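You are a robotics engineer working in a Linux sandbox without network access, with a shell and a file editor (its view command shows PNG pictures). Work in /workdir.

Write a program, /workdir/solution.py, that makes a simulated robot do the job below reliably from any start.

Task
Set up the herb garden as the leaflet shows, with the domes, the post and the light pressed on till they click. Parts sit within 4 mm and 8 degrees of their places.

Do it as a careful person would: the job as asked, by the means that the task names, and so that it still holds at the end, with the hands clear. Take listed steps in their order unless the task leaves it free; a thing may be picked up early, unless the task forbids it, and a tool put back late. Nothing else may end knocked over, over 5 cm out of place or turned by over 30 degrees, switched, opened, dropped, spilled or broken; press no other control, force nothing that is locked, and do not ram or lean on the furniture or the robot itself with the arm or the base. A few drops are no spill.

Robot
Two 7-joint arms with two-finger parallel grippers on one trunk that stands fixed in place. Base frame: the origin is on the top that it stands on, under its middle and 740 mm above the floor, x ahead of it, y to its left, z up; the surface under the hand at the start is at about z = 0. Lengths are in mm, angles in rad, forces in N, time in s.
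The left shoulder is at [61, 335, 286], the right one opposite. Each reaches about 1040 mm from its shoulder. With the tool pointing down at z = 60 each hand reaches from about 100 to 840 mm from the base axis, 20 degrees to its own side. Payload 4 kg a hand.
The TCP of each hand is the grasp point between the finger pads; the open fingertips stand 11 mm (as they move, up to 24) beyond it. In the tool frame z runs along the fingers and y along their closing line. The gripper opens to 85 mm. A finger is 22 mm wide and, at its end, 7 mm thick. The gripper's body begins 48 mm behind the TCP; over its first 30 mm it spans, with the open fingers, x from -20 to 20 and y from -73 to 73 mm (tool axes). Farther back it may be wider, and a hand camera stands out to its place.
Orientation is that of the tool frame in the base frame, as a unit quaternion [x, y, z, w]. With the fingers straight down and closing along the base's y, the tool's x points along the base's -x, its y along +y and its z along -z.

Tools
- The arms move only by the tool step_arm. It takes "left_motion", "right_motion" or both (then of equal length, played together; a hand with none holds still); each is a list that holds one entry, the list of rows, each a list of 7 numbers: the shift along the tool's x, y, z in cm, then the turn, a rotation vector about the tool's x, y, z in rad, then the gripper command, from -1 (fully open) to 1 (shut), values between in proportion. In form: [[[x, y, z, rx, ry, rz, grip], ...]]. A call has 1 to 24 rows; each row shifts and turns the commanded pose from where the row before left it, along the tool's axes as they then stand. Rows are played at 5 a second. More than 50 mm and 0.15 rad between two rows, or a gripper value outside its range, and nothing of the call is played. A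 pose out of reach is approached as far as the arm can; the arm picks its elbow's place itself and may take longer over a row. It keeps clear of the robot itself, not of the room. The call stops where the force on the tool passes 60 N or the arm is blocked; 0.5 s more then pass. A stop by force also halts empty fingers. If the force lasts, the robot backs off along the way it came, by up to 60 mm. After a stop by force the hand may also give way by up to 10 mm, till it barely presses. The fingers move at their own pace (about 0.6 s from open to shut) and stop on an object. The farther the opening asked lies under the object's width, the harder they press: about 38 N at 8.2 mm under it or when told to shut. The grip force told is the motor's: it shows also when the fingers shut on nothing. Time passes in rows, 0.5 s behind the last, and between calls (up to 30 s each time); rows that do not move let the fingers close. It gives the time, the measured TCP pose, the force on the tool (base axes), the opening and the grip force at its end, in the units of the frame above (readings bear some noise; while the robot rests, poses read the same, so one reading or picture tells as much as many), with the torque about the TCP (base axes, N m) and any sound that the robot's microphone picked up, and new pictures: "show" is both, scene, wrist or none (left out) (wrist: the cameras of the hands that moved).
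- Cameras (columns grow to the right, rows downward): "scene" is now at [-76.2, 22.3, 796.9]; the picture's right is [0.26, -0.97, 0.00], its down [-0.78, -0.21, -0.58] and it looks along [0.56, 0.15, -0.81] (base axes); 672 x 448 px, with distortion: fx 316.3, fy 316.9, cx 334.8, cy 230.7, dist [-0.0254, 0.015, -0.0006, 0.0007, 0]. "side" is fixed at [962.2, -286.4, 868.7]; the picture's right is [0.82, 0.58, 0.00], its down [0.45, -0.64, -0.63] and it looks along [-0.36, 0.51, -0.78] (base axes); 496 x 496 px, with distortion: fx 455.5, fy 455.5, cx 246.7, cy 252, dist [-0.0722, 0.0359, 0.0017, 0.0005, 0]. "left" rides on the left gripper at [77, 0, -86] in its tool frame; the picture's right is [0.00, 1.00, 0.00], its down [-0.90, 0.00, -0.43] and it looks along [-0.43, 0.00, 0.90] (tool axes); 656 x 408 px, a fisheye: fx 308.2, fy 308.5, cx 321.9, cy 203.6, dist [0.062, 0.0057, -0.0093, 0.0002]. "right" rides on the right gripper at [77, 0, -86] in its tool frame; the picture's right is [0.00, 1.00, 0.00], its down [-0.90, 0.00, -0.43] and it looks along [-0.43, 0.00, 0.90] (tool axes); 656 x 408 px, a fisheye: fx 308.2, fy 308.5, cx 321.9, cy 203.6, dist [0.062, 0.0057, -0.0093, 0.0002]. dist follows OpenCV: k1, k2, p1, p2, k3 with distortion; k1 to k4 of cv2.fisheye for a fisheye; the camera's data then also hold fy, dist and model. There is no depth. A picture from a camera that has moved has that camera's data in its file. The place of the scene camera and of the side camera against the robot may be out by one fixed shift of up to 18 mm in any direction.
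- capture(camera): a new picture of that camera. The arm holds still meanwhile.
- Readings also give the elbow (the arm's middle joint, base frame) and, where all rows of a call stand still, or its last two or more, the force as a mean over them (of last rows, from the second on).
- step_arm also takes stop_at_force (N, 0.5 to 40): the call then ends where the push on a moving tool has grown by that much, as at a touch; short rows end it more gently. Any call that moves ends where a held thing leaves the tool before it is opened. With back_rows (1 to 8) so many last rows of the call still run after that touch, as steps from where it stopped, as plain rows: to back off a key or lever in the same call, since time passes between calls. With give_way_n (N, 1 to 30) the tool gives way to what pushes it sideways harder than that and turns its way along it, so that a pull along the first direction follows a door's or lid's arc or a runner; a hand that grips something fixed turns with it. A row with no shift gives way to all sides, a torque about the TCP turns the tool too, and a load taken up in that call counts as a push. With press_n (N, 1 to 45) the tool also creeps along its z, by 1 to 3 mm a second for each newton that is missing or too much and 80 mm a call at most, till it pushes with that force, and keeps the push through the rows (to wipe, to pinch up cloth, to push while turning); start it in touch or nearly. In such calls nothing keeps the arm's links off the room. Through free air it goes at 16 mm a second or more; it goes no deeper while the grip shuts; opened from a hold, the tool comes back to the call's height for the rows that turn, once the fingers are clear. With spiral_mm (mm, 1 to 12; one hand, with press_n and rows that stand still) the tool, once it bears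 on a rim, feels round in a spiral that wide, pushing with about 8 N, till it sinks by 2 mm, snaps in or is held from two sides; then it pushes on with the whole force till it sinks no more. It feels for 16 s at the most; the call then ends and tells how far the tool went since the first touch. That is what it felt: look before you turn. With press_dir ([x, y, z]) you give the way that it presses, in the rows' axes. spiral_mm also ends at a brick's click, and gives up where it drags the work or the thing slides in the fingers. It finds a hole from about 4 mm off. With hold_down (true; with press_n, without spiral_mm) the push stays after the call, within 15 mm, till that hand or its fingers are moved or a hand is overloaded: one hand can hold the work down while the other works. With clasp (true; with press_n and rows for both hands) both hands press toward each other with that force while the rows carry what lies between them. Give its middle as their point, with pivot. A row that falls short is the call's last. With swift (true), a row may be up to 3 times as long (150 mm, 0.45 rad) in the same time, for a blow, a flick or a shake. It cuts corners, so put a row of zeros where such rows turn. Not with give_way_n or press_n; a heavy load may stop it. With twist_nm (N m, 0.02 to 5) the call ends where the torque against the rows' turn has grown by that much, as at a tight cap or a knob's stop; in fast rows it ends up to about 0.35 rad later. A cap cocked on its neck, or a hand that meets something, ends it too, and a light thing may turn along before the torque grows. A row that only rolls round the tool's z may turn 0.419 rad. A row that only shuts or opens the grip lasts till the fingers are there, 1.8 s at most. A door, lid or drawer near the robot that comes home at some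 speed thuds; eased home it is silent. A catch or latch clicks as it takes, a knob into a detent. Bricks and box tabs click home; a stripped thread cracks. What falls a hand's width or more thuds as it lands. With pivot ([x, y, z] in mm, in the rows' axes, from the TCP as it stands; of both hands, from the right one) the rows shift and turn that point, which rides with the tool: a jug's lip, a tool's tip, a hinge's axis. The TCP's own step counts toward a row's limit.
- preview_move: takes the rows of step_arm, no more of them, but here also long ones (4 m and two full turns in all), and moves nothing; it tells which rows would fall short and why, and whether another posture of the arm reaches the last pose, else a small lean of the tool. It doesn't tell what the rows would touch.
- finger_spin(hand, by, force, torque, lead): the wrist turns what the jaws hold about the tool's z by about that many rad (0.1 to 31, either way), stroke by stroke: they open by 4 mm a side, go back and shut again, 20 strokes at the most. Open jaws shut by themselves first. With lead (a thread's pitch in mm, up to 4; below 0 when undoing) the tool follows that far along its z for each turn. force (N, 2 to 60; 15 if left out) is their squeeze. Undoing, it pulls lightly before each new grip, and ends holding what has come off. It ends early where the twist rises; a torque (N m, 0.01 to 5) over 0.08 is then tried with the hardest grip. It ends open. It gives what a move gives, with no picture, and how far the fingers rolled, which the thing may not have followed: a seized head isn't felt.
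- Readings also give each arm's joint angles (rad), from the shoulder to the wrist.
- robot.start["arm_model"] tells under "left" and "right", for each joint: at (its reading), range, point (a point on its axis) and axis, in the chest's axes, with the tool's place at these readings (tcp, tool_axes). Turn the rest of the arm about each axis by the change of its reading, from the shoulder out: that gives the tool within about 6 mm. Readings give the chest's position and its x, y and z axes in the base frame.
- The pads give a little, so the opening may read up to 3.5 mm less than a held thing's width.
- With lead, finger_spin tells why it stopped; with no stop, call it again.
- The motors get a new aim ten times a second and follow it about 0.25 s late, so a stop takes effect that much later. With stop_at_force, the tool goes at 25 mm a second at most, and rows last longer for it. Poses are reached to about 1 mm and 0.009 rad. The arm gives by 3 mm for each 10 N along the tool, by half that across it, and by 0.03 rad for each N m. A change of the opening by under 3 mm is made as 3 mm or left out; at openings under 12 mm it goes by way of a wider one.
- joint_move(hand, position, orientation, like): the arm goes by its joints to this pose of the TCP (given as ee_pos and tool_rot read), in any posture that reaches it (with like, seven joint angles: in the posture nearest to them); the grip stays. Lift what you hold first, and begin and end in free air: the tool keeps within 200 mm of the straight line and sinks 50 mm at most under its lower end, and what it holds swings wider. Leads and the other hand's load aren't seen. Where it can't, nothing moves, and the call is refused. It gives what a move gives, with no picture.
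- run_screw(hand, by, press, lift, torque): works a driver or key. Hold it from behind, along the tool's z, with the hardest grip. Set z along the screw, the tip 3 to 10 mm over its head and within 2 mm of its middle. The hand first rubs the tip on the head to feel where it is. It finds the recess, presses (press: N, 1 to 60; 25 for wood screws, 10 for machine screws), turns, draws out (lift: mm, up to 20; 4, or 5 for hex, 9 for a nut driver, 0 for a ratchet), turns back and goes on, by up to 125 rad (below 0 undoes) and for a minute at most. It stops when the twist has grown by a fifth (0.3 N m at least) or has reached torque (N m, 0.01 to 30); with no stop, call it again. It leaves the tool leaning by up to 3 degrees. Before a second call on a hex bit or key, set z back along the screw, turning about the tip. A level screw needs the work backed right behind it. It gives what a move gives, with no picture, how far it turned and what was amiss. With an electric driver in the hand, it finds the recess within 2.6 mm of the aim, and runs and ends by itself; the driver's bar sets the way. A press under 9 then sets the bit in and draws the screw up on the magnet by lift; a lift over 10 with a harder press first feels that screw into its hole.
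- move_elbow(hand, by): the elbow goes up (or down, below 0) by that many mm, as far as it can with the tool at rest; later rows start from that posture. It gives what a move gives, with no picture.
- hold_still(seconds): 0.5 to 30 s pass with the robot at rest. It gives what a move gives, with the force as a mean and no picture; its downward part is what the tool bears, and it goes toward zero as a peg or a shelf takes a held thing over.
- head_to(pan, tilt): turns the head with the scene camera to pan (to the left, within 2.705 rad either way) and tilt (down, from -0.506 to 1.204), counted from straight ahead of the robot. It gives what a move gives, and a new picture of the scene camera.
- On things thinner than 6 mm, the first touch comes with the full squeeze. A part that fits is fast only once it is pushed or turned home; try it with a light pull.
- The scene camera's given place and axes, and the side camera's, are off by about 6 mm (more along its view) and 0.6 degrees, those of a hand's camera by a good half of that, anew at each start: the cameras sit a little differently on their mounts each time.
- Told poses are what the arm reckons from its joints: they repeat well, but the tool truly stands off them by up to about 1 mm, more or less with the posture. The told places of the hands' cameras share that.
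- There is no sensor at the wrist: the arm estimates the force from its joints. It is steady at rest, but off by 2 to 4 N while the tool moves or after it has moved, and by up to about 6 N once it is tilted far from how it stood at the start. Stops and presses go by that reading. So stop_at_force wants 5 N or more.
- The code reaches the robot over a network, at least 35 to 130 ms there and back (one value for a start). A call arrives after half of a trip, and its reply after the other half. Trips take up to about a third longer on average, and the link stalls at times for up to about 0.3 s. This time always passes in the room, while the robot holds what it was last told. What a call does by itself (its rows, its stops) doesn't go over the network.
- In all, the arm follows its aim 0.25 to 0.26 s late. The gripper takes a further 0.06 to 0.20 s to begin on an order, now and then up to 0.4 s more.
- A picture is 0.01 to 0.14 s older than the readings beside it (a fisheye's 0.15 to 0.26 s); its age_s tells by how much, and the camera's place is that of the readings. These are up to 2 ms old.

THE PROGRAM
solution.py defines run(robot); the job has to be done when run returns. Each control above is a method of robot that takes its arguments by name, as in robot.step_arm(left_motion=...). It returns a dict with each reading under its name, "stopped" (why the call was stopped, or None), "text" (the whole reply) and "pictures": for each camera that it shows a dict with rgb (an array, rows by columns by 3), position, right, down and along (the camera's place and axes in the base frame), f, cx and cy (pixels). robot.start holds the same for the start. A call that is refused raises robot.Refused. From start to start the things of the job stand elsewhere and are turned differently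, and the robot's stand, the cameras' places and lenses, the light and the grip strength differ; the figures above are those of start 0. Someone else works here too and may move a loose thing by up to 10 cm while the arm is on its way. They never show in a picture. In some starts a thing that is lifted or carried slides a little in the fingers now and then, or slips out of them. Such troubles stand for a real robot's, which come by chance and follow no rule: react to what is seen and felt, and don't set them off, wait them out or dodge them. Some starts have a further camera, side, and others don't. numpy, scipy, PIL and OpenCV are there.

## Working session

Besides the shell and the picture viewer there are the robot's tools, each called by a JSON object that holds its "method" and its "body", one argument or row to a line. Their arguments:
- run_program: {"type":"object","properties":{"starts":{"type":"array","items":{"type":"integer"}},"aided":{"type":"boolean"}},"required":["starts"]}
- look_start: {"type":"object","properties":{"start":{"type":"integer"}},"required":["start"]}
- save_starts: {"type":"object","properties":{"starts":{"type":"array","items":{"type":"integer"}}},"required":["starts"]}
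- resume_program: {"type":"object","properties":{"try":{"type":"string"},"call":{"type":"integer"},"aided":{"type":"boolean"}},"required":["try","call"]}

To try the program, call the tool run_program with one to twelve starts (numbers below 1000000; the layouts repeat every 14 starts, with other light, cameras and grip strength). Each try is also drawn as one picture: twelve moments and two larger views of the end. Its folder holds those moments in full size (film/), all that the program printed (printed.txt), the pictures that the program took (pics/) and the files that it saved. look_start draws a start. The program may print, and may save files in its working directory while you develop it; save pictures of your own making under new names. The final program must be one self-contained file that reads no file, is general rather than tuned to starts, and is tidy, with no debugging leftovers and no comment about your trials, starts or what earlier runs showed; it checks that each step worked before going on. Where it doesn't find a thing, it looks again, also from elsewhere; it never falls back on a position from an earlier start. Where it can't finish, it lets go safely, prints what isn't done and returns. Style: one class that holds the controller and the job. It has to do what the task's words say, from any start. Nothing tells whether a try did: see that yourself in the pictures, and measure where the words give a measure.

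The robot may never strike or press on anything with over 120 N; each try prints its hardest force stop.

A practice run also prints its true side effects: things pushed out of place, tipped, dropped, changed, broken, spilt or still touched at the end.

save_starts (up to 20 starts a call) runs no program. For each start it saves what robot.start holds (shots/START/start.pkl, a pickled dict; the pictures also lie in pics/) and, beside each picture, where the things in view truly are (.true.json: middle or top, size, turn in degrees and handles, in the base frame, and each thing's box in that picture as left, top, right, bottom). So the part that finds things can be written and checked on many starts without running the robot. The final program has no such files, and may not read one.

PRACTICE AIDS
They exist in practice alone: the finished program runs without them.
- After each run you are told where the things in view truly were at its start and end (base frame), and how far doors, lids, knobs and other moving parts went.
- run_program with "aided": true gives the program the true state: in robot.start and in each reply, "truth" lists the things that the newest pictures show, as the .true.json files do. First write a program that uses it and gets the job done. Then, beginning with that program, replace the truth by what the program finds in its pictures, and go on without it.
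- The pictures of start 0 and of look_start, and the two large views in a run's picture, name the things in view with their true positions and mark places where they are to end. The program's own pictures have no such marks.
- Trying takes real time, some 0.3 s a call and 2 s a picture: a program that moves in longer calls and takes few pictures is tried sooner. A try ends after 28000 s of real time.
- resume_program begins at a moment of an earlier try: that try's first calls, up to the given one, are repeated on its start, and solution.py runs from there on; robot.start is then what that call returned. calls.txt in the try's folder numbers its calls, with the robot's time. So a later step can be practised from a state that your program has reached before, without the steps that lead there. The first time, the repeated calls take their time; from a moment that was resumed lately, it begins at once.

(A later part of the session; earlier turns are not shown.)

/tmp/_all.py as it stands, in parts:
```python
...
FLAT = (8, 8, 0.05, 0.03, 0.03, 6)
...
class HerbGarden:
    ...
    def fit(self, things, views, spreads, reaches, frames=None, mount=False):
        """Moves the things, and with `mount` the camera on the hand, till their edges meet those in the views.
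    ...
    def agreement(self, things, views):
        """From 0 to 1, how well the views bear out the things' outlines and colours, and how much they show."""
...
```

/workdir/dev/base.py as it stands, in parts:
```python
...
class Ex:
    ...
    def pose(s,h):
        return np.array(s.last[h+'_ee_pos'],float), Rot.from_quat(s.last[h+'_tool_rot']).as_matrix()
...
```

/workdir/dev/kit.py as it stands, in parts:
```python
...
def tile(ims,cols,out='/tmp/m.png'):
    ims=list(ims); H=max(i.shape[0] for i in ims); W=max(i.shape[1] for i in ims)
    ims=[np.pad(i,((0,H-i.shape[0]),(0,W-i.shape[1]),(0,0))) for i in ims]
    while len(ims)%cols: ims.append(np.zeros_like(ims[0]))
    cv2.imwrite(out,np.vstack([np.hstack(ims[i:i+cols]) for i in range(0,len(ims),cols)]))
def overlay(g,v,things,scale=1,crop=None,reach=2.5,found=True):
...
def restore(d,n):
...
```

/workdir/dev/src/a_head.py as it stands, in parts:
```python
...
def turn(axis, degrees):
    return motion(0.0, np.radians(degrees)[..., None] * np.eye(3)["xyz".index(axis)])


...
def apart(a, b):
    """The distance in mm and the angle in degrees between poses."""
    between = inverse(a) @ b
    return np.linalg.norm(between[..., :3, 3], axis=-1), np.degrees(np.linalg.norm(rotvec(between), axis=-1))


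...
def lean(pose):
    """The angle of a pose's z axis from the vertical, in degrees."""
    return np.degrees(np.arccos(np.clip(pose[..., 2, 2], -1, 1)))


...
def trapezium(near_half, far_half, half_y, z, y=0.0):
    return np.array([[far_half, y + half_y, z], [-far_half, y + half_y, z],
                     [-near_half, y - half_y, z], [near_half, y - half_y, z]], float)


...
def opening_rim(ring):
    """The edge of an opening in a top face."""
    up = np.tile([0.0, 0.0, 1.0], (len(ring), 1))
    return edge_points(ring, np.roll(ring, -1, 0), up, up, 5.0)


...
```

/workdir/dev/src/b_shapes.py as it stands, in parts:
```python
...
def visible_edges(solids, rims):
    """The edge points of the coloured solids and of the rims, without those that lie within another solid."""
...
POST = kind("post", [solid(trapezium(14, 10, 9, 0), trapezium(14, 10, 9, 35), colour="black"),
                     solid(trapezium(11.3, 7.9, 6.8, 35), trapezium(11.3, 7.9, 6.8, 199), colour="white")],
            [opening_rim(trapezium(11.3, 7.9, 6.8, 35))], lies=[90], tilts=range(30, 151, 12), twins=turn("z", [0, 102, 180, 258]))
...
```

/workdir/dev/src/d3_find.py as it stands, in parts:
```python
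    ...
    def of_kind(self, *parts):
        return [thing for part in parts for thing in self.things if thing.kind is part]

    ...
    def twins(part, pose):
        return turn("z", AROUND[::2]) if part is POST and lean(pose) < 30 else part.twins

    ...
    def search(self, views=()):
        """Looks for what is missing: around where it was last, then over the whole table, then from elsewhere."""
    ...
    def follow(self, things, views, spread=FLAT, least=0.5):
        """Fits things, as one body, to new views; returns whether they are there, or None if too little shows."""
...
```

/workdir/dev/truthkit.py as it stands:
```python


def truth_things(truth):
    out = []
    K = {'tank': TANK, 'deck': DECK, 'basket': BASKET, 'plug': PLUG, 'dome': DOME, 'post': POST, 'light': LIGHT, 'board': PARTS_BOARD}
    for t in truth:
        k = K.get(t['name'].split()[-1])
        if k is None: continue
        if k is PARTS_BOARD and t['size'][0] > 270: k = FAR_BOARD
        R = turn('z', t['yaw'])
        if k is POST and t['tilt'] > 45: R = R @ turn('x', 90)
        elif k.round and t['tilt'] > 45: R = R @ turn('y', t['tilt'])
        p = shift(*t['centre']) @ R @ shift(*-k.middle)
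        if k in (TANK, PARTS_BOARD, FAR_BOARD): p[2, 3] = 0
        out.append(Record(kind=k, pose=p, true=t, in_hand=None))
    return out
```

```bash
cd /workdir; cat dev/dbg.py dev/kit.py dev/t27.py; ls runs | tail -30
```

```text
import pickle, time, traceback
np.set_printoptions(precision=1, suppress=True, linewidth=220)


class Dbg(HerbGarden):
    n = 0
    truth = []
    off = np.zeros(3)

    def say(self, *a):
        print('%6.1f' % self.reply['time_s'], *a)

    def state(self):
        return dict(things=[dict(name=t.kind.name, pose=t.pose, last=t.last, in_hand=t.in_hand, seated=t.seated, clicked=t.clicked, fell=t.fell) for t in self.things],
                    held=self.things.index(self.held) if self.held else None, mount=self.mount, gain=self.gain, table=self.table, reply={k: v for k, v in self.reply.items() if k != 'pictures'},
                    seats=[self.things.index(s.thing) if s.thing else None for s in self.seats], grip=self.grip and vars(self.grip), opening=self.opening, bias=np.mean(self.biases, 0))

    def look(self):
        self.wait(0.5)
        if self.held:
            self.held.pose = self.tool() @ self.held.in_hand
        r = self.listen(self.robot.capture(camera='left'))
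        self.truth = r.get('truth', []); self.note_bias(r['pictures']['left'])
        pickle.dump(dict(pictures=r['pictures'], truth=self.truth, tool=self.tool(), w=self.width(), state=self.state()), open('v%03d.pkl' % self.n, 'wb'))
        v = self.make_view(r['pictures']['left'], self.tool(), self.width()); v.n = self.n; self.n += 1
        return v

    def listen(self, reply):
        r = super().listen(reply)
        for l in reply['text'].splitlines():
            if l.startswith('heard'): self.say('      ', l, [t.kind.name for t in self.things if t.clicked])
        return r

    def put_back(self):
        if self.held: self.say('PUT BACK')
        super().put_back()

    def cmp(self, t):
        if t.pose is None: return 'lost'
        c = apply(t.pose, [t.kind.middle])[0]
        s = '%s at %s tilt %.1f yaw %.1f' % (t.kind.name, c, lean(t.pose), heading_of(t.pose))
        m = [u for u in self.truth if u['name'].split()[-1] == t.kind.name.split()[-1]]
        if m:
            u = min(m, key=lambda u: np.linalg.norm(c - u['centre']))
            s += ' | err %s true tilt %d yaw %d' % (c - u['centre'] - self.off, u['tilt'], u['yaw'])
        return s

    def survey(self):
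        t0 = time.time(); super().survey(); self.say('survey %.0fs' % (time.time() - t0), 'mount', self.mount[:3, 3], np.degrees(rotvec(self.mount)))
        self.truth = self.robot.start.get('truth', [])
        m = [u for u in self.truth if 'tank' in u['name']]
        if m: self.off = apply(self.tank.pose, [TANK.middle])[0] - m[0]['centre']
        for t in self.things: self.say('  ', self.cmp(t))

    def find_missing(self, views):
        miss = [t for t in self.things if t.pose is None]; r = super().find_missing(views)
        self.say('find_missing', len(views), 'views up to v%d' % views[-1].n, r, [self.cmp(t) for t in miss] if len(miss) < 15 else [t.kind.name for t in miss if t.pose is None]); return r

    def follow(self, things, views, *a):
        thing = things[0]; b = thing.pose; a0 = self.agreement(things, views); r = super().follow(things, views, *a); d = apart(b, thing.pose)
        if r is False or not thing.seated or len(views) > 1 or self.target: self.say('  follow v%d' % views[-1].n, r, 'agree %.2f->%.2f/%.0f moved %s %.1f' % (a0[0], *self.agreement(things, views), (thing.pose - b)[:3, 3], d[1]), self.cmp(thing) if not thing.seated or len(views) > 1 else 'garden')
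        return r

    def fit_in_hand(self, view):
        b = self.held.in_hand; r = super().fit_in_hand(view); m = self.held.in_hand @ inverse(b)
        self.say('  in hand v%d agree %.2f/%.0f w %.1f' % (view.n, r, self.agreement([self.held], [view])[1], self.width()), m[:3, 3], np.degrees(rotvec(m)), self.cmp(self.held)); return r

    def fetch(self, thing, grip):
        T = thing.pose @ grip.tool
        self.say('FETCH', self.cmp(thing), 'grip at', grip.hold[:3, 3], 'lean %.0f head %.0f' % (180 - lean(T), heading_of(T)), 'w', grip.width); super().fetch(thing, grip)

    def set_down(self, spot):
        self.say('SETDOWN', spot[:3, 3], '%.0f' % heading_of(spot)); super().set_down(spot)

    def insert(self, seat, index):
        T = self.seat_poses(seat)[index] @ inverse(self.held.in_hand)
        self.say('INSERT', seat.kind.name, self.seats.index(seat), 'lean %.0f head %.0f' % (180 - lean(T), heading_of(T))); self.target = (seat, index)
        try: super().insert(seat, index)
        finally: self.target = None
    target = None

    def play(self, poses, hand='left', **o):
        r = super().play(poses, hand, **o)
        if 'press_n' in o or r or self.held and 'stop_at_force' in o:
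            e = ''
            if self.target and self.held:
                tip = [[0, SOCKET_Y * (self.held.kind is LIGHT), 0]]; P = self.seat_poses(self.target[0])[self.target[1]]
                e = 'off %s' % (apply(self.tool() @ self.held.in_hand, tip) - apply(P, tip))[0]
            self.say('    ', {k: v for k, v in o.items() if k != 'press_dir'}, e or self.tool()[:3, 3], 'F', self.force(), 'w', self.width(), (r or '')[:90], ' '.join(l for l in self.reply['text'].splitlines() if 'spiral' in l or 'felt' in l)[:250])
        return r

    def press_from_above(self, thing):
        self.say('PRESS', self.cmp(thing)); super().press_from_above(thing); self.say('   clicked', thing.clicked)

    def measure_post(self):
        p = self.of_kind(POST)[0]; b = apply(p.pose, [POST.button])[0]; super().measure_post(); self.say('post top', b, '->', apply(p.pose, [POST.button])[0], self.cmp(p))

    def choose(self, part):
        t0 = time.time(); pickle.dump(self.state(), open('plan%03d.pkl' % self.n, 'wb')); r = super().choose(part); self.say('choose %.1fs cost %.1f' % (time.time() - t0, r[1].cost if r[1] else -1), 'spot' if r[1] and r[1].spot is not None else ''); return r

    def nudge(self, thing):
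        self.say('NUDGE', self.cmp(thing)); super().nudge(thing)

    def make_room(self, thing):
        self.say('MAKE ROOM', self.cmp(thing)); super().make_room(thing)

    def review(self):
        r = super().review(); self.say('review', r); return r

    def measure_garden(self):
        v = super().measure_garden(); self.say('garden', ' '.join('%s %.2f/%.0f' % (t.kind.name, *self.agreement([t], v)) for t in self.garden())); return v

    fails = 0
    def recover(self):
        self.fails += 1
        if isinstance(__import__('sys').exc_info()[1], ValueError): traceback.print_exc(file=__import__('sys').stdout)
        if self.fails > MAXFAIL: raise Stuck('debug limit')
        super().recover()


MAXFAIL = 9


def run(robot):
    import sys
    pickle.dump({k: v for k, v in robot.start.items() if k != 'pictures'}, open('start.pkl', 'wb'))
    out = sys.stdout; sys.stdout = log = open('log.txt', 'w'); t0 = time.time()
    try: g = Dbg(robot); g.run()
    except Exception: traceback.print_exc(file=log)
    finally: sys.stdout = out; log.close()
    L = open('log.txt').read().splitlines()
    print('\n'.join([l[:110] for l in L[:-1] if l.startswith(('Setback', 'Stopping'))][:8] + L[-1:]), '| sim %.0f real %.0f' % (g.reply['time_s'], time.time() - t0))
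import time,pickle,sys,json,glob,os
_P=sorted(glob.glob('/workdir/dev/src/*.py'))
_src=''.join(open(f).read() for f in _P)+open('/workdir/dev/truthkit.py').read()
open('/tmp/_all.py','w').write(_src); exec(compile(_src,'/tmp/_all.py','exec'))
np.set_printoptions(precision=2,suppress=True,linewidth=170)
def new(st):
    st=dict(st); st['pictures']={'left':{'position':apply(motion(st['left_ee_pos'],Rotation.from_quat(st['left_tool_rot']).as_rotvec()),[CAMERA])[0]}}
    return HerbGarden(Record(start=st))
def loadrun(d,names):
    st=pickle.load(open(d+'/start.pkl','rb')) if os.path.exists(d+'/start.pkl') else pickle.load(open('/workdir/shots/3/start.pkl','rb'))
    g=new(st); g.views=[]; recs=[]
    for n in names:
        r=pickle.load(open(f'{d}/{n}.pkl','rb')); p=r['pictures']['left']
        if 'tool' in r: tool=r['tool']
        else:
            tool=np.eye(4); tool[:3,3]=r['pose'][0]; tool[:3,:3]=r['pose'][1]
        g.views.append(g.make_view(p,tool,r.get('w',85))); recs.append(r)
    return g,recs
def bgr(view): return (255*(np.clip(view.image[:,:,::-1]/255,0,1))**0.75).astype(np.uint8).copy()
STARTS=[28,29,30,31,32,33,34,35,39,40,41]
def survey(s,names=None,mount=True):
    d=f'/workdir/runs/015_start{s}'
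    g,recs=loadrun(d,names or [f's{i}' for i in range(13)])
    if mount:
        m=np.load(d+'/mount.npy'); g.mount=m if m.shape==(4,4) else motion(m[:3],np.radians(m[3:])); g.calibrated=True
    g.balance(g.views)
    for v in g.views: g.develop(v)
    seen=[]
    for r in [pickle.load(open(d+'/start.pkl','rb'))]+recs:
        for t in r['truth']:
            if not any(u['name']==t['name'] and np.linalg.norm(np.subtract(u['centre'],t['centre']))<15 for u in seen): seen.append(t)
    g.truth=truth_things(seen)
    return g

LAB={'wood':(90,160,210),'green':(40,140,40),'brown':(0,0,230),'blue':(255,160,0),'white':(255,255,255),'black':(120,0,120)}
def labels(v): return (sum(v.shares[k][...,None]*np.array(c) for k,c in LAB.items())*(.3+.7*v.clear[...,None])).astype(np.uint8)
def tile(ims,cols,out='/tmp/m.png'):
    ims=list(ims); H=max(i.shape[0] for i in ims); W=max(i.shape[1] for i in ims)
    ims=[np.pad(i,((0,H-i.shape[0]),(0,W-i.shape[1]),(0,0))) for i in ims]
    while len(ims)%cols: ims.append(np.zeros_like(ims[0]))
    cv2.imwrite(out,np.vstack([np.hstack(ims[i:i+cols]) for i in range(0,len(ims),cols)]))
def overlay(g,v,things,scale=1,crop=None,reach=2.5,found=True):
    im=bgr(v); o=np.zeros(2)
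    if crop is not None:
        P=np.vstack([project(v,apply(t.pose,t.kind.corners)) for t in crop]); lo=np.clip(P.min(0)-12,0,[640,390]).astype(int); hi=np.clip(P.max(0)+12,lo+8,[656,408]).astype(int)
        im=im[lo[1]:hi[1],lo[0]:hi[0]]; o=lo
        if scale>20: scale=scale/max(im.shape[:2])
    im=cv2.resize(im,None,fx=scale,fy=scale,interpolation=cv2.INTER_CUBIC)
    for t in things:
        f=g.match_edges(v,t,reach)
        if not f: continue
        px=project(v,f.points); n=unit(project(v,f.points+.1*unit(f.pull))-px)
        for p,nn,of,st,ol in zip(px,n,f.offset,f.strength,f.outline):
            q=lambda p: tuple(np.round(((p-o+.5)*scale-.5)*16).astype(int))
            cv2.circle(im,q(p),16,(0,0,255) if ol else (255,0,255),-1,cv2.LINE_AA,4)
            if found and st>.15: cv2.line(im,q(p),q(p+of*nn),(0,255,255),1,cv2.LINE_AA,4)
    return im
def twist(m): return np.r_[m[:3,3],np.degrees(rotvec(m))]
def yaw(p): return np.degrees(np.arctan2(p[1,0],p[0,0]))
def centre(t): return apply(t.pose,[t.kind.middle])[0]
def restore(d,n):
    r=pickle.load(open(f'{d}/v{n:03d}.pkl','rb')); st=r['state']
    g=new(pickle.load(open(d+'/start.pkl','rb')))
    g.mount,g.gain,g.table,g.reply,g.calibrated=st['mount'],st['gain'],st['table'],st['reply'],True
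    for t,u in zip(g.things,st['things']):
        for k in ('pose','last','in_hand','seated','clicked','fell'): setattr(t,k,u.get(k))
    if len(st['things'])<16: g.things[-1].pose=shift(570,-2,0)
    g.held=g.things[st['held']] if st['held'] is not None else None
    for s,i in zip(g.seats,st['seats']): s.thing=g.things[i] if i is not None else None
    g.grip=Record(**st['grip']) if st['grip'] else None; g.opening=st['opening']
    g.as_gripped=inverse(between(g.grip.hold,g.grip.tool,[0,.5,1] if apart(g.grip.hold,g.grip.tool)[1]>1 else [0])) if g.grip else None
    g.biases=[st['bias']] if 'bias' in st else [r['pictures']['left']['position']-apply(r['tool'],[CAMERA])[0]]
    return g,g.make_view(r['pictures']['left'],g.tool(),r['w']),r
def restore_plan(d,n):
    st=pickle.load(open(f'{d}/plan{n:03d}.pkl','rb'))
    g=new(pickle.load(open(d+'/start.pkl','rb')))
    g.mount,g.gain,g.table,g.reply,g.calibrated=st['mount'],st['gain'],st['table'],st['reply'],True
    for t,u in zip(g.things,st['things']):
        for k in ('pose','last','in_hand','seated','clicked','fell'): setattr(t,k,u.get(k))
    if len(st['things'])<16: g.things[-1].pose=shift(570,-2,0)
    g.held=g.things[st['held']] if st['held'] is not None else None
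    for s,i in zip(g.seats,st['seats']): s.thing=g.things[i] if i is not None else None
    g.grip=Record(**st['grip']) if st['grip'] else None; g.opening=st['opening']; g.biases=[st.get('bias',np.zeros(3))]
    return g
exec(open('/workdir/dev/kit.py').read())
import re
E_=[]
for d in sorted(glob.glob('runs/02[6789]_*')+glob.glob('runs/03*')):
    L=open(d+'/log.txt').read().splitlines() if os.path.exists(d+'/log.txt') else []
    for i,l in enumerate(L):
        if 'INSERT post' in l and i+1<len(L) and 'in hand' in L[i+1]:
            n=int(re.search(r'v(\d+)',L[i+1])[1])
            g,v,r=restore(d,n)
            if not r['truth']: continue
            g.held.in_hand=g.as_gripped[0] if 'fresh' in sys.argv else g.held.in_hand
            a=g.fit_in_hand(v); g.follow(g.garden(),[v],STEADY,0.35)
            T={u['name']:u for u in r['truth']}
            if 'herb garden tank' not in T: continue
            e=(centre(g.held)-T['lamp post']['centre'])-(centre(g.tank)-T['herb garden tank']['centre'])
            hx=unit(v.tool[:3,0]*[1,1,0]); hy=unit(v.tool[:3,1]*[1,1,0]); E_.append([e@hx,e@hy,e[2]])
            print(d[5:],n,'%.2f'%a,np.array(E_[-1]),'tilt %.1f true %d'%(lean(g.held.pose),T['lamp post']['tilt']))
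E_=np.array(E_); print(np.median(E_,0),np.median(np.abs(E_),0),np.sqrt((E_**2).mean(0)))
028_start51
028_start52
028_start53
028_start54
028_start55
028_start56
028_start57
028_start58
028_start59
028_start60
028_start61
028_start62
029_start52
029_start55
029_start57
029_start59
029_start60
029_start63
030_start60
030_start63
030_start64
030_start65
030_start66
030_start67
031_start63
031_start68
031_start69
031_start70
031_start71
031_start72
```

```bash
cd /workdir; grep -n -i "post\|Setback" runs/031_start68/log.txt | cut -c1-220 | tail -50
```

```text
2:  65.3   follow v11 False agree 0.38->0.38/213 moved [0. 0. 0.] 0.0 post at [576.  114.7 149.5] tilt 0.0 yaw 179.9 | err [405.  -87.3 125.5] true tilt 90 yaw 0
9:  65.3    post at [171.6 201.8  23.2] tilt 89.9 yaw 0.0 | err [-0.6 -0.3 -0.9] true tilt 90 yaw 0
162: 470.2 FETCH post at [171.6 201.8  23.2] tilt 89.9 yaw 0.0 | err [-0.6 -0.3 -0.9] true tilt 90 yaw 0 grip at [  0.   14.2 100.2] lean 20 head -90 w 24
163: 478.0   follow v77 True agree 0.69->0.68/87 moved [ 0.6 -0.3  0.1] 0.2 post at [171.9 201.5  23.1] tilt 89.9 yaw -0.2 | err [-0.3 -0.6 -0.9] true tilt 90 yaw 0
164:Setback: the post is turned otherwise
166: 482.5 FETCH post at [172.2 201.2  22.7] tilt 90.5 yaw -177.8 | err [ 0.  -0.9 -1.3] true tilt 90 yaw 0 grip at [ 20.3  -0.  192.4] lean 23 head -86 w 14
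167: 488.8   follow v78 True agree 0.49->0.60/55 moved [ 1.8 -0.2  0. ] 0.1 post at [174.2 201.1  22.7] tilt 90.5 yaw -177.7 | err [ 2.1 -1.1 -1.3] true tilt 90 yaw 0
168:Setback: the post is turned otherwise
170: 493.6 FETCH post at [172.5 201.6  23. ] tilt 90.4 yaw -0.1 | err [ 0.3 -0.5 -1.1] true tilt 90 yaw 0 grip at [  0.   18.  146.6] lean 20 head -90 w 24
171: 499.2   follow v79 True agree 0.66->0.67/77 moved [-0.3 -0.1  0. ] 0.1 post at [172.1 201.6  22.9] tilt 90.5 yaw -0.2 | err [-0.1 -0.6 -1.1] true tilt 90 yaw 0
172: 502.5   follow v80 True agree 0.68->0.71/76 moved [-0.4  0.2  0.1] 0.1 post at [171.7 201.7  23. ] tilt 90.5 yaw -0.1 | err [-0.5 -0.4 -1.1] true tilt 90 yaw 0
173: 510.7   in hand v81 agree 0.68/65 w 22.0 [-0.4  0.3  0.2] [-0.4  0.1  0.3] post at [170.5 203.2  66.8] tilt 90.0 yaw -0.3 | err [ 0.3  0.1 -0.3] true tilt 89 yaw 0
175: 522.4   in hand v82 agree 0.81/65 w 22.0 [-0.2 -0.   0.3] [ 0.1  0.7 -0.2] post at [576.2 293.6 144.1] tilt 0.9 yaw 168.3 | err [0.  0.5 0.1] true tilt 1 yaw 169
176: 525.7   in hand v83 agree 0.81/64 w 22.0 [-0.4  0.1  0.1] [ 0.1 -0.1 -0. ] post at [576.9 291.5 107.4] tilt 0.2 yaw 168.4 | err [0.8 1.4 0.4] true tilt 1 yaw 169
178: 534.0   follow v84 True agree 0.85->0.86/84 moved [ 0.3  0.5 -0. ] 0.1 post at [576.2 292.6  99.5] tilt 0.1 yaw 168.3 | err [ 1.1  1.4 -0.6] true tilt 0 yaw 169
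180: 534.0 FETCH post at [576.2 292.6  99.5] tilt 0.1 yaw 168.3 | err [ 1.1  1.4 -0.6] true tilt 0 yaw 169 grip at [ -0.   -0.  199.1] lean 0 head -12 w 14.0
181: 541.8   follow v85 True agree 0.79->0.89/40 moved [-0.7 -0.9 -0. ] 0.2 post at [575.5 291.6  99.5] tilt 0.0 yaw 168.1 | err [ 0.3  0.5 -0.6] true tilt 0 yaw 169
182: 545.4   follow v86 True agree 0.88->0.90/48 moved [-0.5 -0.3 -0. ] 0.2 post at [575.  291.3  99.4] tilt 0.0 yaw 168.2 | err [-0.2  0.1 -0.6] true tilt 0 yaw 169
183: 553.8   in hand v87 agree 0.92/34 w 13.2 [-0.2  0.1  0.1] [0.1 0.  0.3] post at [574.5 291.5 143.3] tilt 0.1 yaw 168.1 | err [-0.6  0.3 -0.8] true tilt 0 yaw 169
184: 553.8 INSERT post 10 lean 0 head 0
185: 559.7   in hand v88 agree 0.79/37 w 13.2 [-0.   0.1  0.1] [0.1 0.1 0.3] post at [575.8 113.9 204.9] tilt 0.3 yaw 179.4 | err [-0.4 -0.3 -0.2] true tilt 0 yaw -180
188: 566.5        heard: snap ['post', 'dome', 'dome', 'dome']
192: 573.7   follow v89 True agree 0.75->0.82/36 moved [0.5 0.5 0.2] 0.6 post at [576.3 114.9 149.2] tilt 0.4 yaw -179.7 | err [ 0.1 -0.2 -0.9] true tilt 0 yaw -180
195: 593.8 post top [575.8 114.1 249. ] -> [575.9 115.2 248.4] post at [576.2 114.8 148.9] tilt 0.3 yaw -179.9 | err [ 0.1 -0.3 -1.2] true tilt 0 yaw -180
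205: 622.1        heard: snap ['post', 'light', 'dome', 'dome', 'dome']
211: 647.9 garden tank 0.73/135 deck 0.85/179 post 0.80/46 light 0.70/357 basket 0.75/26 plug 0.00/0 dome 0.72/42 basket 0.76/29 plug 0.00/0 dome 0.69/55 basket 0.75/35 plug 0.00/0 dome 0.69/63
```

```bash
cd /workdir; cat > dev/t30.py <<'EOF'
exec(open('/workdir/dev/kit.py').read())
import re
cases=[]
for d in sorted(glob.glob('runs/02[789]_*')+glob.glob('runs/03*')):
    L=open(d+'/log.txt').read().splitlines() if os.path.exists(d+'/log.txt') else []
    on=False
    for l in L:
        if 'FETCH' in l: on='FETCH post' in l
        if 'in hand' in l: on=False
        m=re.search(r'follow v(\d+) True.*post at.*tilt ([\d.]+) yaw (\S+) .*true tilt (\d+) yaw (\S+)',l)
        if on and m:
            dy=(float(m[3])-float(m[5])+180)%360-180
            cases.append((d,int(m[1]),float(m[2]),dy))
print(len(cases))
def variant(name):
    rims=[opening_rim(trapezium(11.3, 7.9, 6.8, 35))] if 'r' in name else []
    e=visible_edges(POST.solids,rims)
    dot=(e.first*e.second).sum(1)<0.7
    if 'a' in name: e.sharp=(e.colour=='')|dot
    if 't' in name: e.sharp=(e.colour=='')|dot&((e.colour!='black')|(np.maximum(e.first[:,2],e.second[:,2])<0.9))
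    POST.edges=e
out={}
data=[]
for d,n,tilt,dy in cases:
    if abs(dy)>12: continue
    g,v,r=restore(d,n); post=g.of_kind(POST)[0]; p0=post.pose
    row=[]
    for name in sys.argv[1:]:
        variant(name); post.pose=p0
        g.follow([post],[v],(4,4,.3,.3,.3,4)); pose=post.pose; opts=[]
        for twin in g.twins(POST,pose):
            post.pose=pose@twin
            g.fit([post],[v],[FLAT if lean(pose)<5 else (2,2,1.5,1,1,1)],(5,3,2,2))
            opts.append((g.agreement([post],[v])[0],apart(pose,post.pose)[1]))
        row.append(opts[0][0]-max(a for a,an in opts if an>12))
    data.append([tilt]+row)
    if min(row)<0.0: print(d[5:],n,tilt,np.array(row))
data=np.array(data)
for nm,s in (('lying',data[:,0]>45),('up',data[:,0]<45)):
    print(nm,s.sum(),'median',np.median(data[s,1:],0),'p10',np.percentile(data[s,1:],10,axis=0),'min',data[s,1:].min(0))
EOF
time python dev/t30.py r a ra rt t n
```

```text
127
027_start42 94 89.6 [-0.01  0.01  0.01 -0.01 -0.01 -0.01]
027_start42 95 89.7 [-0.01  0.01  0.01 -0.01 -0.02 -0.02]
027_start43 72 89.8 [-0.    0.02  0.02  0.   -0.   -0.  ]
027_start43 73 89.9 [-0.02  0.01  0.02 -0.01 -0.01 -0.02]
027_start50 83 89.9 [-0.02  0.01  0.   -0.02 -0.03 -0.03]
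028_start51 76 89.7 [-0.02 -0.02 -0.01 -0.02 -0.03 -0.03]
028_start54 85 89.8 [ 0.    0.03  0.03  0.   -0.   -0.  ]
028_start54 86 89.9 [-0.02  0.    0.01 -0.01 -0.02 -0.03]
028_start58 80 90.1 [-0.01  0.02  0.02 -0.    0.    0.  ]
028_start61 72 90.0 [-0.03 -0.01 -0.   -0.03 -0.03 -0.04]
028_start61 85 0.0 [-0.01 -0.01 -0.01 -0.01 -0.01 -0.01]
029_start52 103 89.5 [-0.03 -0.02 -0.01 -0.02 -0.04 -0.04]
029_start52 104 89.6 [-0.    0.01  0.01 -0.    0.   -0.  ]
029_start55 96 90.1 [-0.01  0.03  0.03 -0.01 -0.02 -0.01]
030_start64 80 89.8 [-0.    0.02  0.02  0.   -0.01 -0.01]
030_start67 81 89.6 [-0.03 -0.01  0.01 -0.02 -0.03 -0.03]
031_start68 77 89.9 [-0.04 -0.02 -0.01 -0.03 -0.03 -0.04]
031_start69 83 89.9 [ 0.    0.01  0.02  0.   -0.   -0.01]
031_start69 84 90.0 [ 0.    0.03  0.03 -0.   -0.01 -0.01]
031_start70 77 89.9 [-0.03 -0.01 -0.01 -0.02 -0.03 -0.04]
031_start71 72 89.9 [-0.01 -0.01 -0.   -0.01 -0.01 -0.02]
031_start72 77 89.6 [-0.04 -0.01 -0.   -0.03 -0.03 -0.03]
lying 61 median [0.02 0.03 0.04 0.02 0.02 0.01] p10 [-0.02 -0.01 -0.   -0.02 -0.03 -0.03] min [-0.04 -0.02 -0.01 -0.03 -0.04 -0.04]
up 56 median [0.08 0.07 0.07 0.08 0.07 0.07] p10 [0.04 0.04 0.04 0.04 0.04 0.04] min [-0.01 -0.01 -0.01 -0.01 -0.01 -0.01]
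real	1m39.681s
user	1m39.448s
sys	0m0.119s
```

```bash
cd /workdir; cat > /tmp/a.py <<'EOF'
exec(open('/workdir/dev/kit.py').read())
ims=[]
for d,n in (('runs/031_start68',77),('runs/031_start70',77)):
    g,v,r=restore(d,n); post=g.of_kind(POST)[0]
    g.follow([post],[v],(4,4,.3,.3,.3,4)); pose=post.pose
    ims.append(overlay(g,v,[],700,[post]))
    for twin in (0,180):
        post.pose=pose@turn('z',twin); g.fit([post],[v],[(2,2,1.5,1,1,1)],(5,3,2,2))
        print(g.agreement([post],[v]),(post.pose-pose)[:3,3])
        ims.append(overlay(g,v,[post],700,[post]))
tile(ims,3)
EOF
python /tmp/a.py
```

```text
(np.float64(0.6877452678023579), np.float64(88.49859787273908)) [0.01 0.32 1.4 ]
(np.float64(0.5750790757185922), np.float64(68.67424958326313)) [-3.04  0.09  0.58]
(np.float64(0.698120707045174), np.float64(86.30555409137922)) [-0.    0.23  0.23]
(np.float64(0.5616673240144043), np.float64(70.1559891792927)) [-3.02  0.05  0.05]
```

View /tmp/m.png

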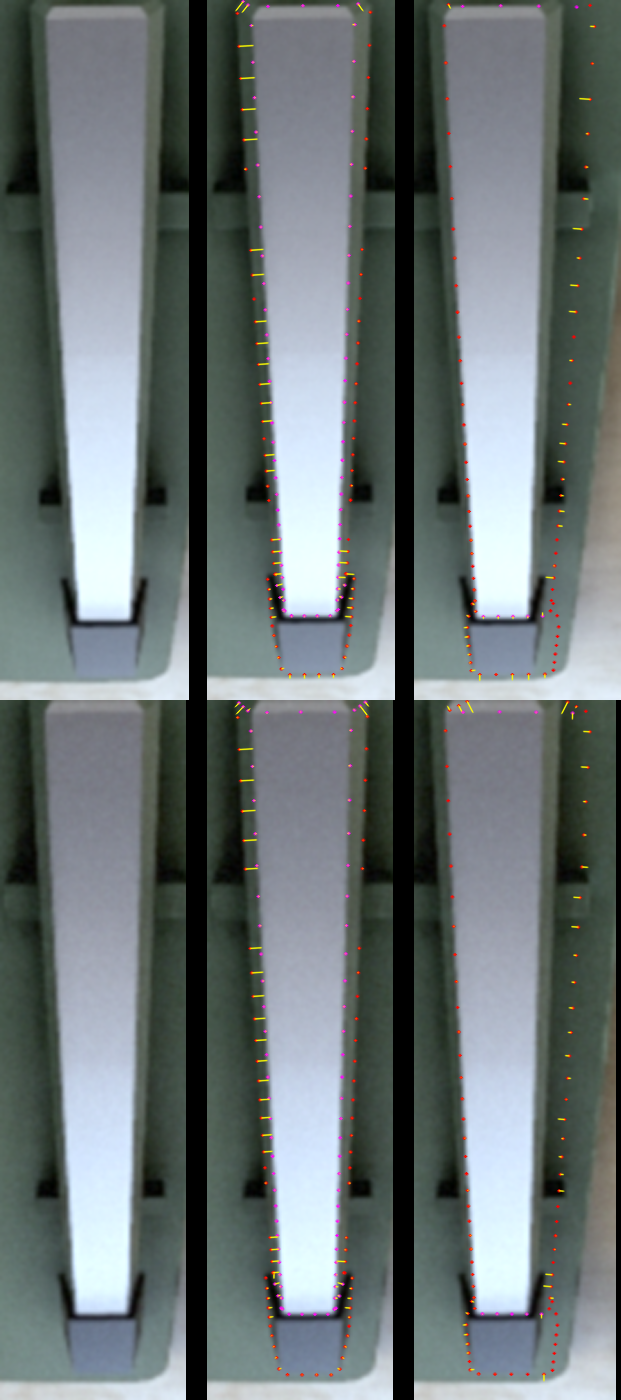

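```bash
cd /workdir; sed 's/^E_=\[\]$/E_=[]\nif "ra" in sys.argv: POST.edges.sharp=(POST.edges.colour=="")|((POST.edges.first*POST.edges.second).sum(1)<0.7)/' dev/t27.py > /tmp/t27.py; (python /tmp/t27.py fresh | tail -1) & (python /tmp/t27.py fresh ra | tail -1); wait;  (python /tmp/t27.py | tail -1) & (python /tmp/t27.py ra | tail -1); wait
```

```text
[-0.07  0.1  -0.45] [0.64 0.56 0.7 ] [1.08 0.81 2.26]
[-0.11  0.12 -0.44] [0.61 0.55 0.74] [1.15 0.81 2.23]
[-0.25  0.1  -0.47] [0.48 0.6  0.51] [1.37 0.83 2.28]
[-0.21  0.1  -0.47] [0.58 0.61 0.5 ] [1.34 0.83 2.28]
```

```bash
cd /workdir; cat dev/t29.py; python dev/t29.py 028 029 030 031 2>&1 | tail -40
```

```text
import pickle,glob,re,sys,numpy as np
np.set_printoptions(precision=1,suppress=True,linewidth=170)
R={}
for d in sorted(sum([glob.glob('runs/%s_*'%a) for a in sys.argv[1:]],[])):
    fs=sorted(glob.glob(d+'/v*.pkl'))
    if not fs or 'is set up' not in open(d+'/log.txt').read(): continue
    seen={}
    for f in fs[-40:]:
        T=pickle.load(open(f,'rb'))['truth']
        for u in T:
            n=u['name'].split()[-1]
            if n in('tank','deck','post','light'): seen[n,0,0]=u
    if not seen: continue
    t=seen['tank',0,0]; a=np.radians(t['yaw']); M=np.array([[np.cos(a),np.sin(a),0],[-np.sin(a),np.cos(a),0],[0,0,1]])
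    loc=lambda u: M@(np.array(u['centre'])-t['centre'])+[0,16,39]
    for f in fs[-60:]:
        for u in pickle.load(open(f,'rb'))['truth']:
            n=u['name'].split()[-1]; p=loc(u)
            if n in('basket','plug','dome') and abs(p[1])<15 and 60<p[2]<104 and abs(p[0])<100: seen[n,round(p[0]/86),1]=u
    for (n,i,_),u in seen.items():
        if n!='tank': R.setdefault(n,[]).append(np.r_[loc(u)-[86*i,{'post':73.5,'light':30.7}.get(n,0),0],u['tilt'],u['foot_top_z'][0]])
for n,v in R.items():
    v=np.array(v); r=np.hypot(v[:,0],v[:,1]); print(n,len(v),'mean',v.mean(0),'sd',v.std(0),'xy worst',np.sort(r)[-5:],'tilt max',v[:,3].max(),'z',v[:,2].min(),v[:,2].max())
deck 22 mean [ 0.1 -0.2 84.   0.  72. ] sd [0.6 0.6 0.  0.  0. ] xy worst [1.1 1.2 1.2 1.5 1.6] tilt max 0.0 z 84.0 84.0
post 22 mean [ -0.1  -0.5 150.    0.   50. ] sd [0.6 0.4 0.  0.  0. ] xy worst [1.1 1.1 1.3 1.5 1.7] tilt max 0.0 z 150.0 150.0
light 22 mean [ -0.1   0.1 242.    1.6 229.2] sd [0.6 0.4 0.2 0.6 0.8] xy worst [0.8 0.8 1.  1.1 1.5] tilt max 3.0 z 241.0 242.0
basket 66 mean [ 0.2 -0.2 69.   0.  43. ] sd [1.1 0.9 0.  0.  0. ] xy worst [2.3 2.4 2.7 2.7 3. ] tilt max 0.0 z 69.0 69.0
plug 66 mean [ 0.2  0.  74.   0.  46. ] sd [1.3 1.2 0.  0.  0. ] xy worst [2.9 3.  3.  3.  3.8] tilt max 0.0 z 74.0 74.0
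dome 66 mean [  0.2  -0.2 101.    0.   86. ] sd [1.1 0.9 0.  0.  0. ] xy worst [2.3 2.4 2.7 2.7 3. ] tilt max 0.0 z 101.0 101.0
```

```bash
cd /workdir; cp -r dev/src dev/src_v6; cat dev/ed.py; awk 'length>120{print FILENAME": "FNR": "length}' dev/src/*.py; python -m pyflakes solution.py 2>&1 | head; python - <<'EOF'
import ast,re,glob
src=''.join(open(f).read() for f in sorted(glob.glob('dev/src/*.py')))
t=ast.parse(src)
names=set()
for n in ast.walk(t):
    if isinstance(n,(ast.FunctionDef,ast.ClassDef)): names.add(n.name)
    if isinstance(n,ast.Name) and isinstance(n.ctx,ast.Store): names.add(n.id)
    if isinstance(n,ast.Attribute) and isinstance(n.ctx,ast.Store): names.add(n.attr)
    if isinstance(n,ast.keyword) and n.arg: names.add(n.arg)
    if isinstance(n,ast.arg): names.add(n.arg)
print([n for n in names if len(re.findall(r'\b'+n+r'\b',src))<2])
EOF
```

```text
def cut(f, a, b, new):
    p='/workdir/dev/src/'+f if '/' not in f else f; s=open(p).read(); i=s.index(a); j=s.index(b,i) if b else len(s)
    open(p,'w').write(s[:i]+new+s[j:])
def sub(f, a, b):
    p='/workdir/dev/src/'+f if '/' not in f else f; s=open(p).read(); assert s.count(a)==1,(f,a,s.count(a)); open(p,'w').write(s.replace(a,b))
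dev/src/b_shapes.py: 61: 131
dev/src/b_shapes.py: 148: 121
dev/src/c_arm.py: 20: 121
dev/src/d1_look.py: 28: 124
dev/src/d3_find.py: 215: 121
dev/src/e_plan.py: 163: 121
dev/src/e_plan.py: 191: 121
dev/src/e_plan.py: 198: 121
dev/src/f_job.py: 277: 125
python3.13: No module named pyflakes
['__init__', 'invalid', 'spiral_mm', 'return_inverse', 'indexing', 'divide', 'ground']
```

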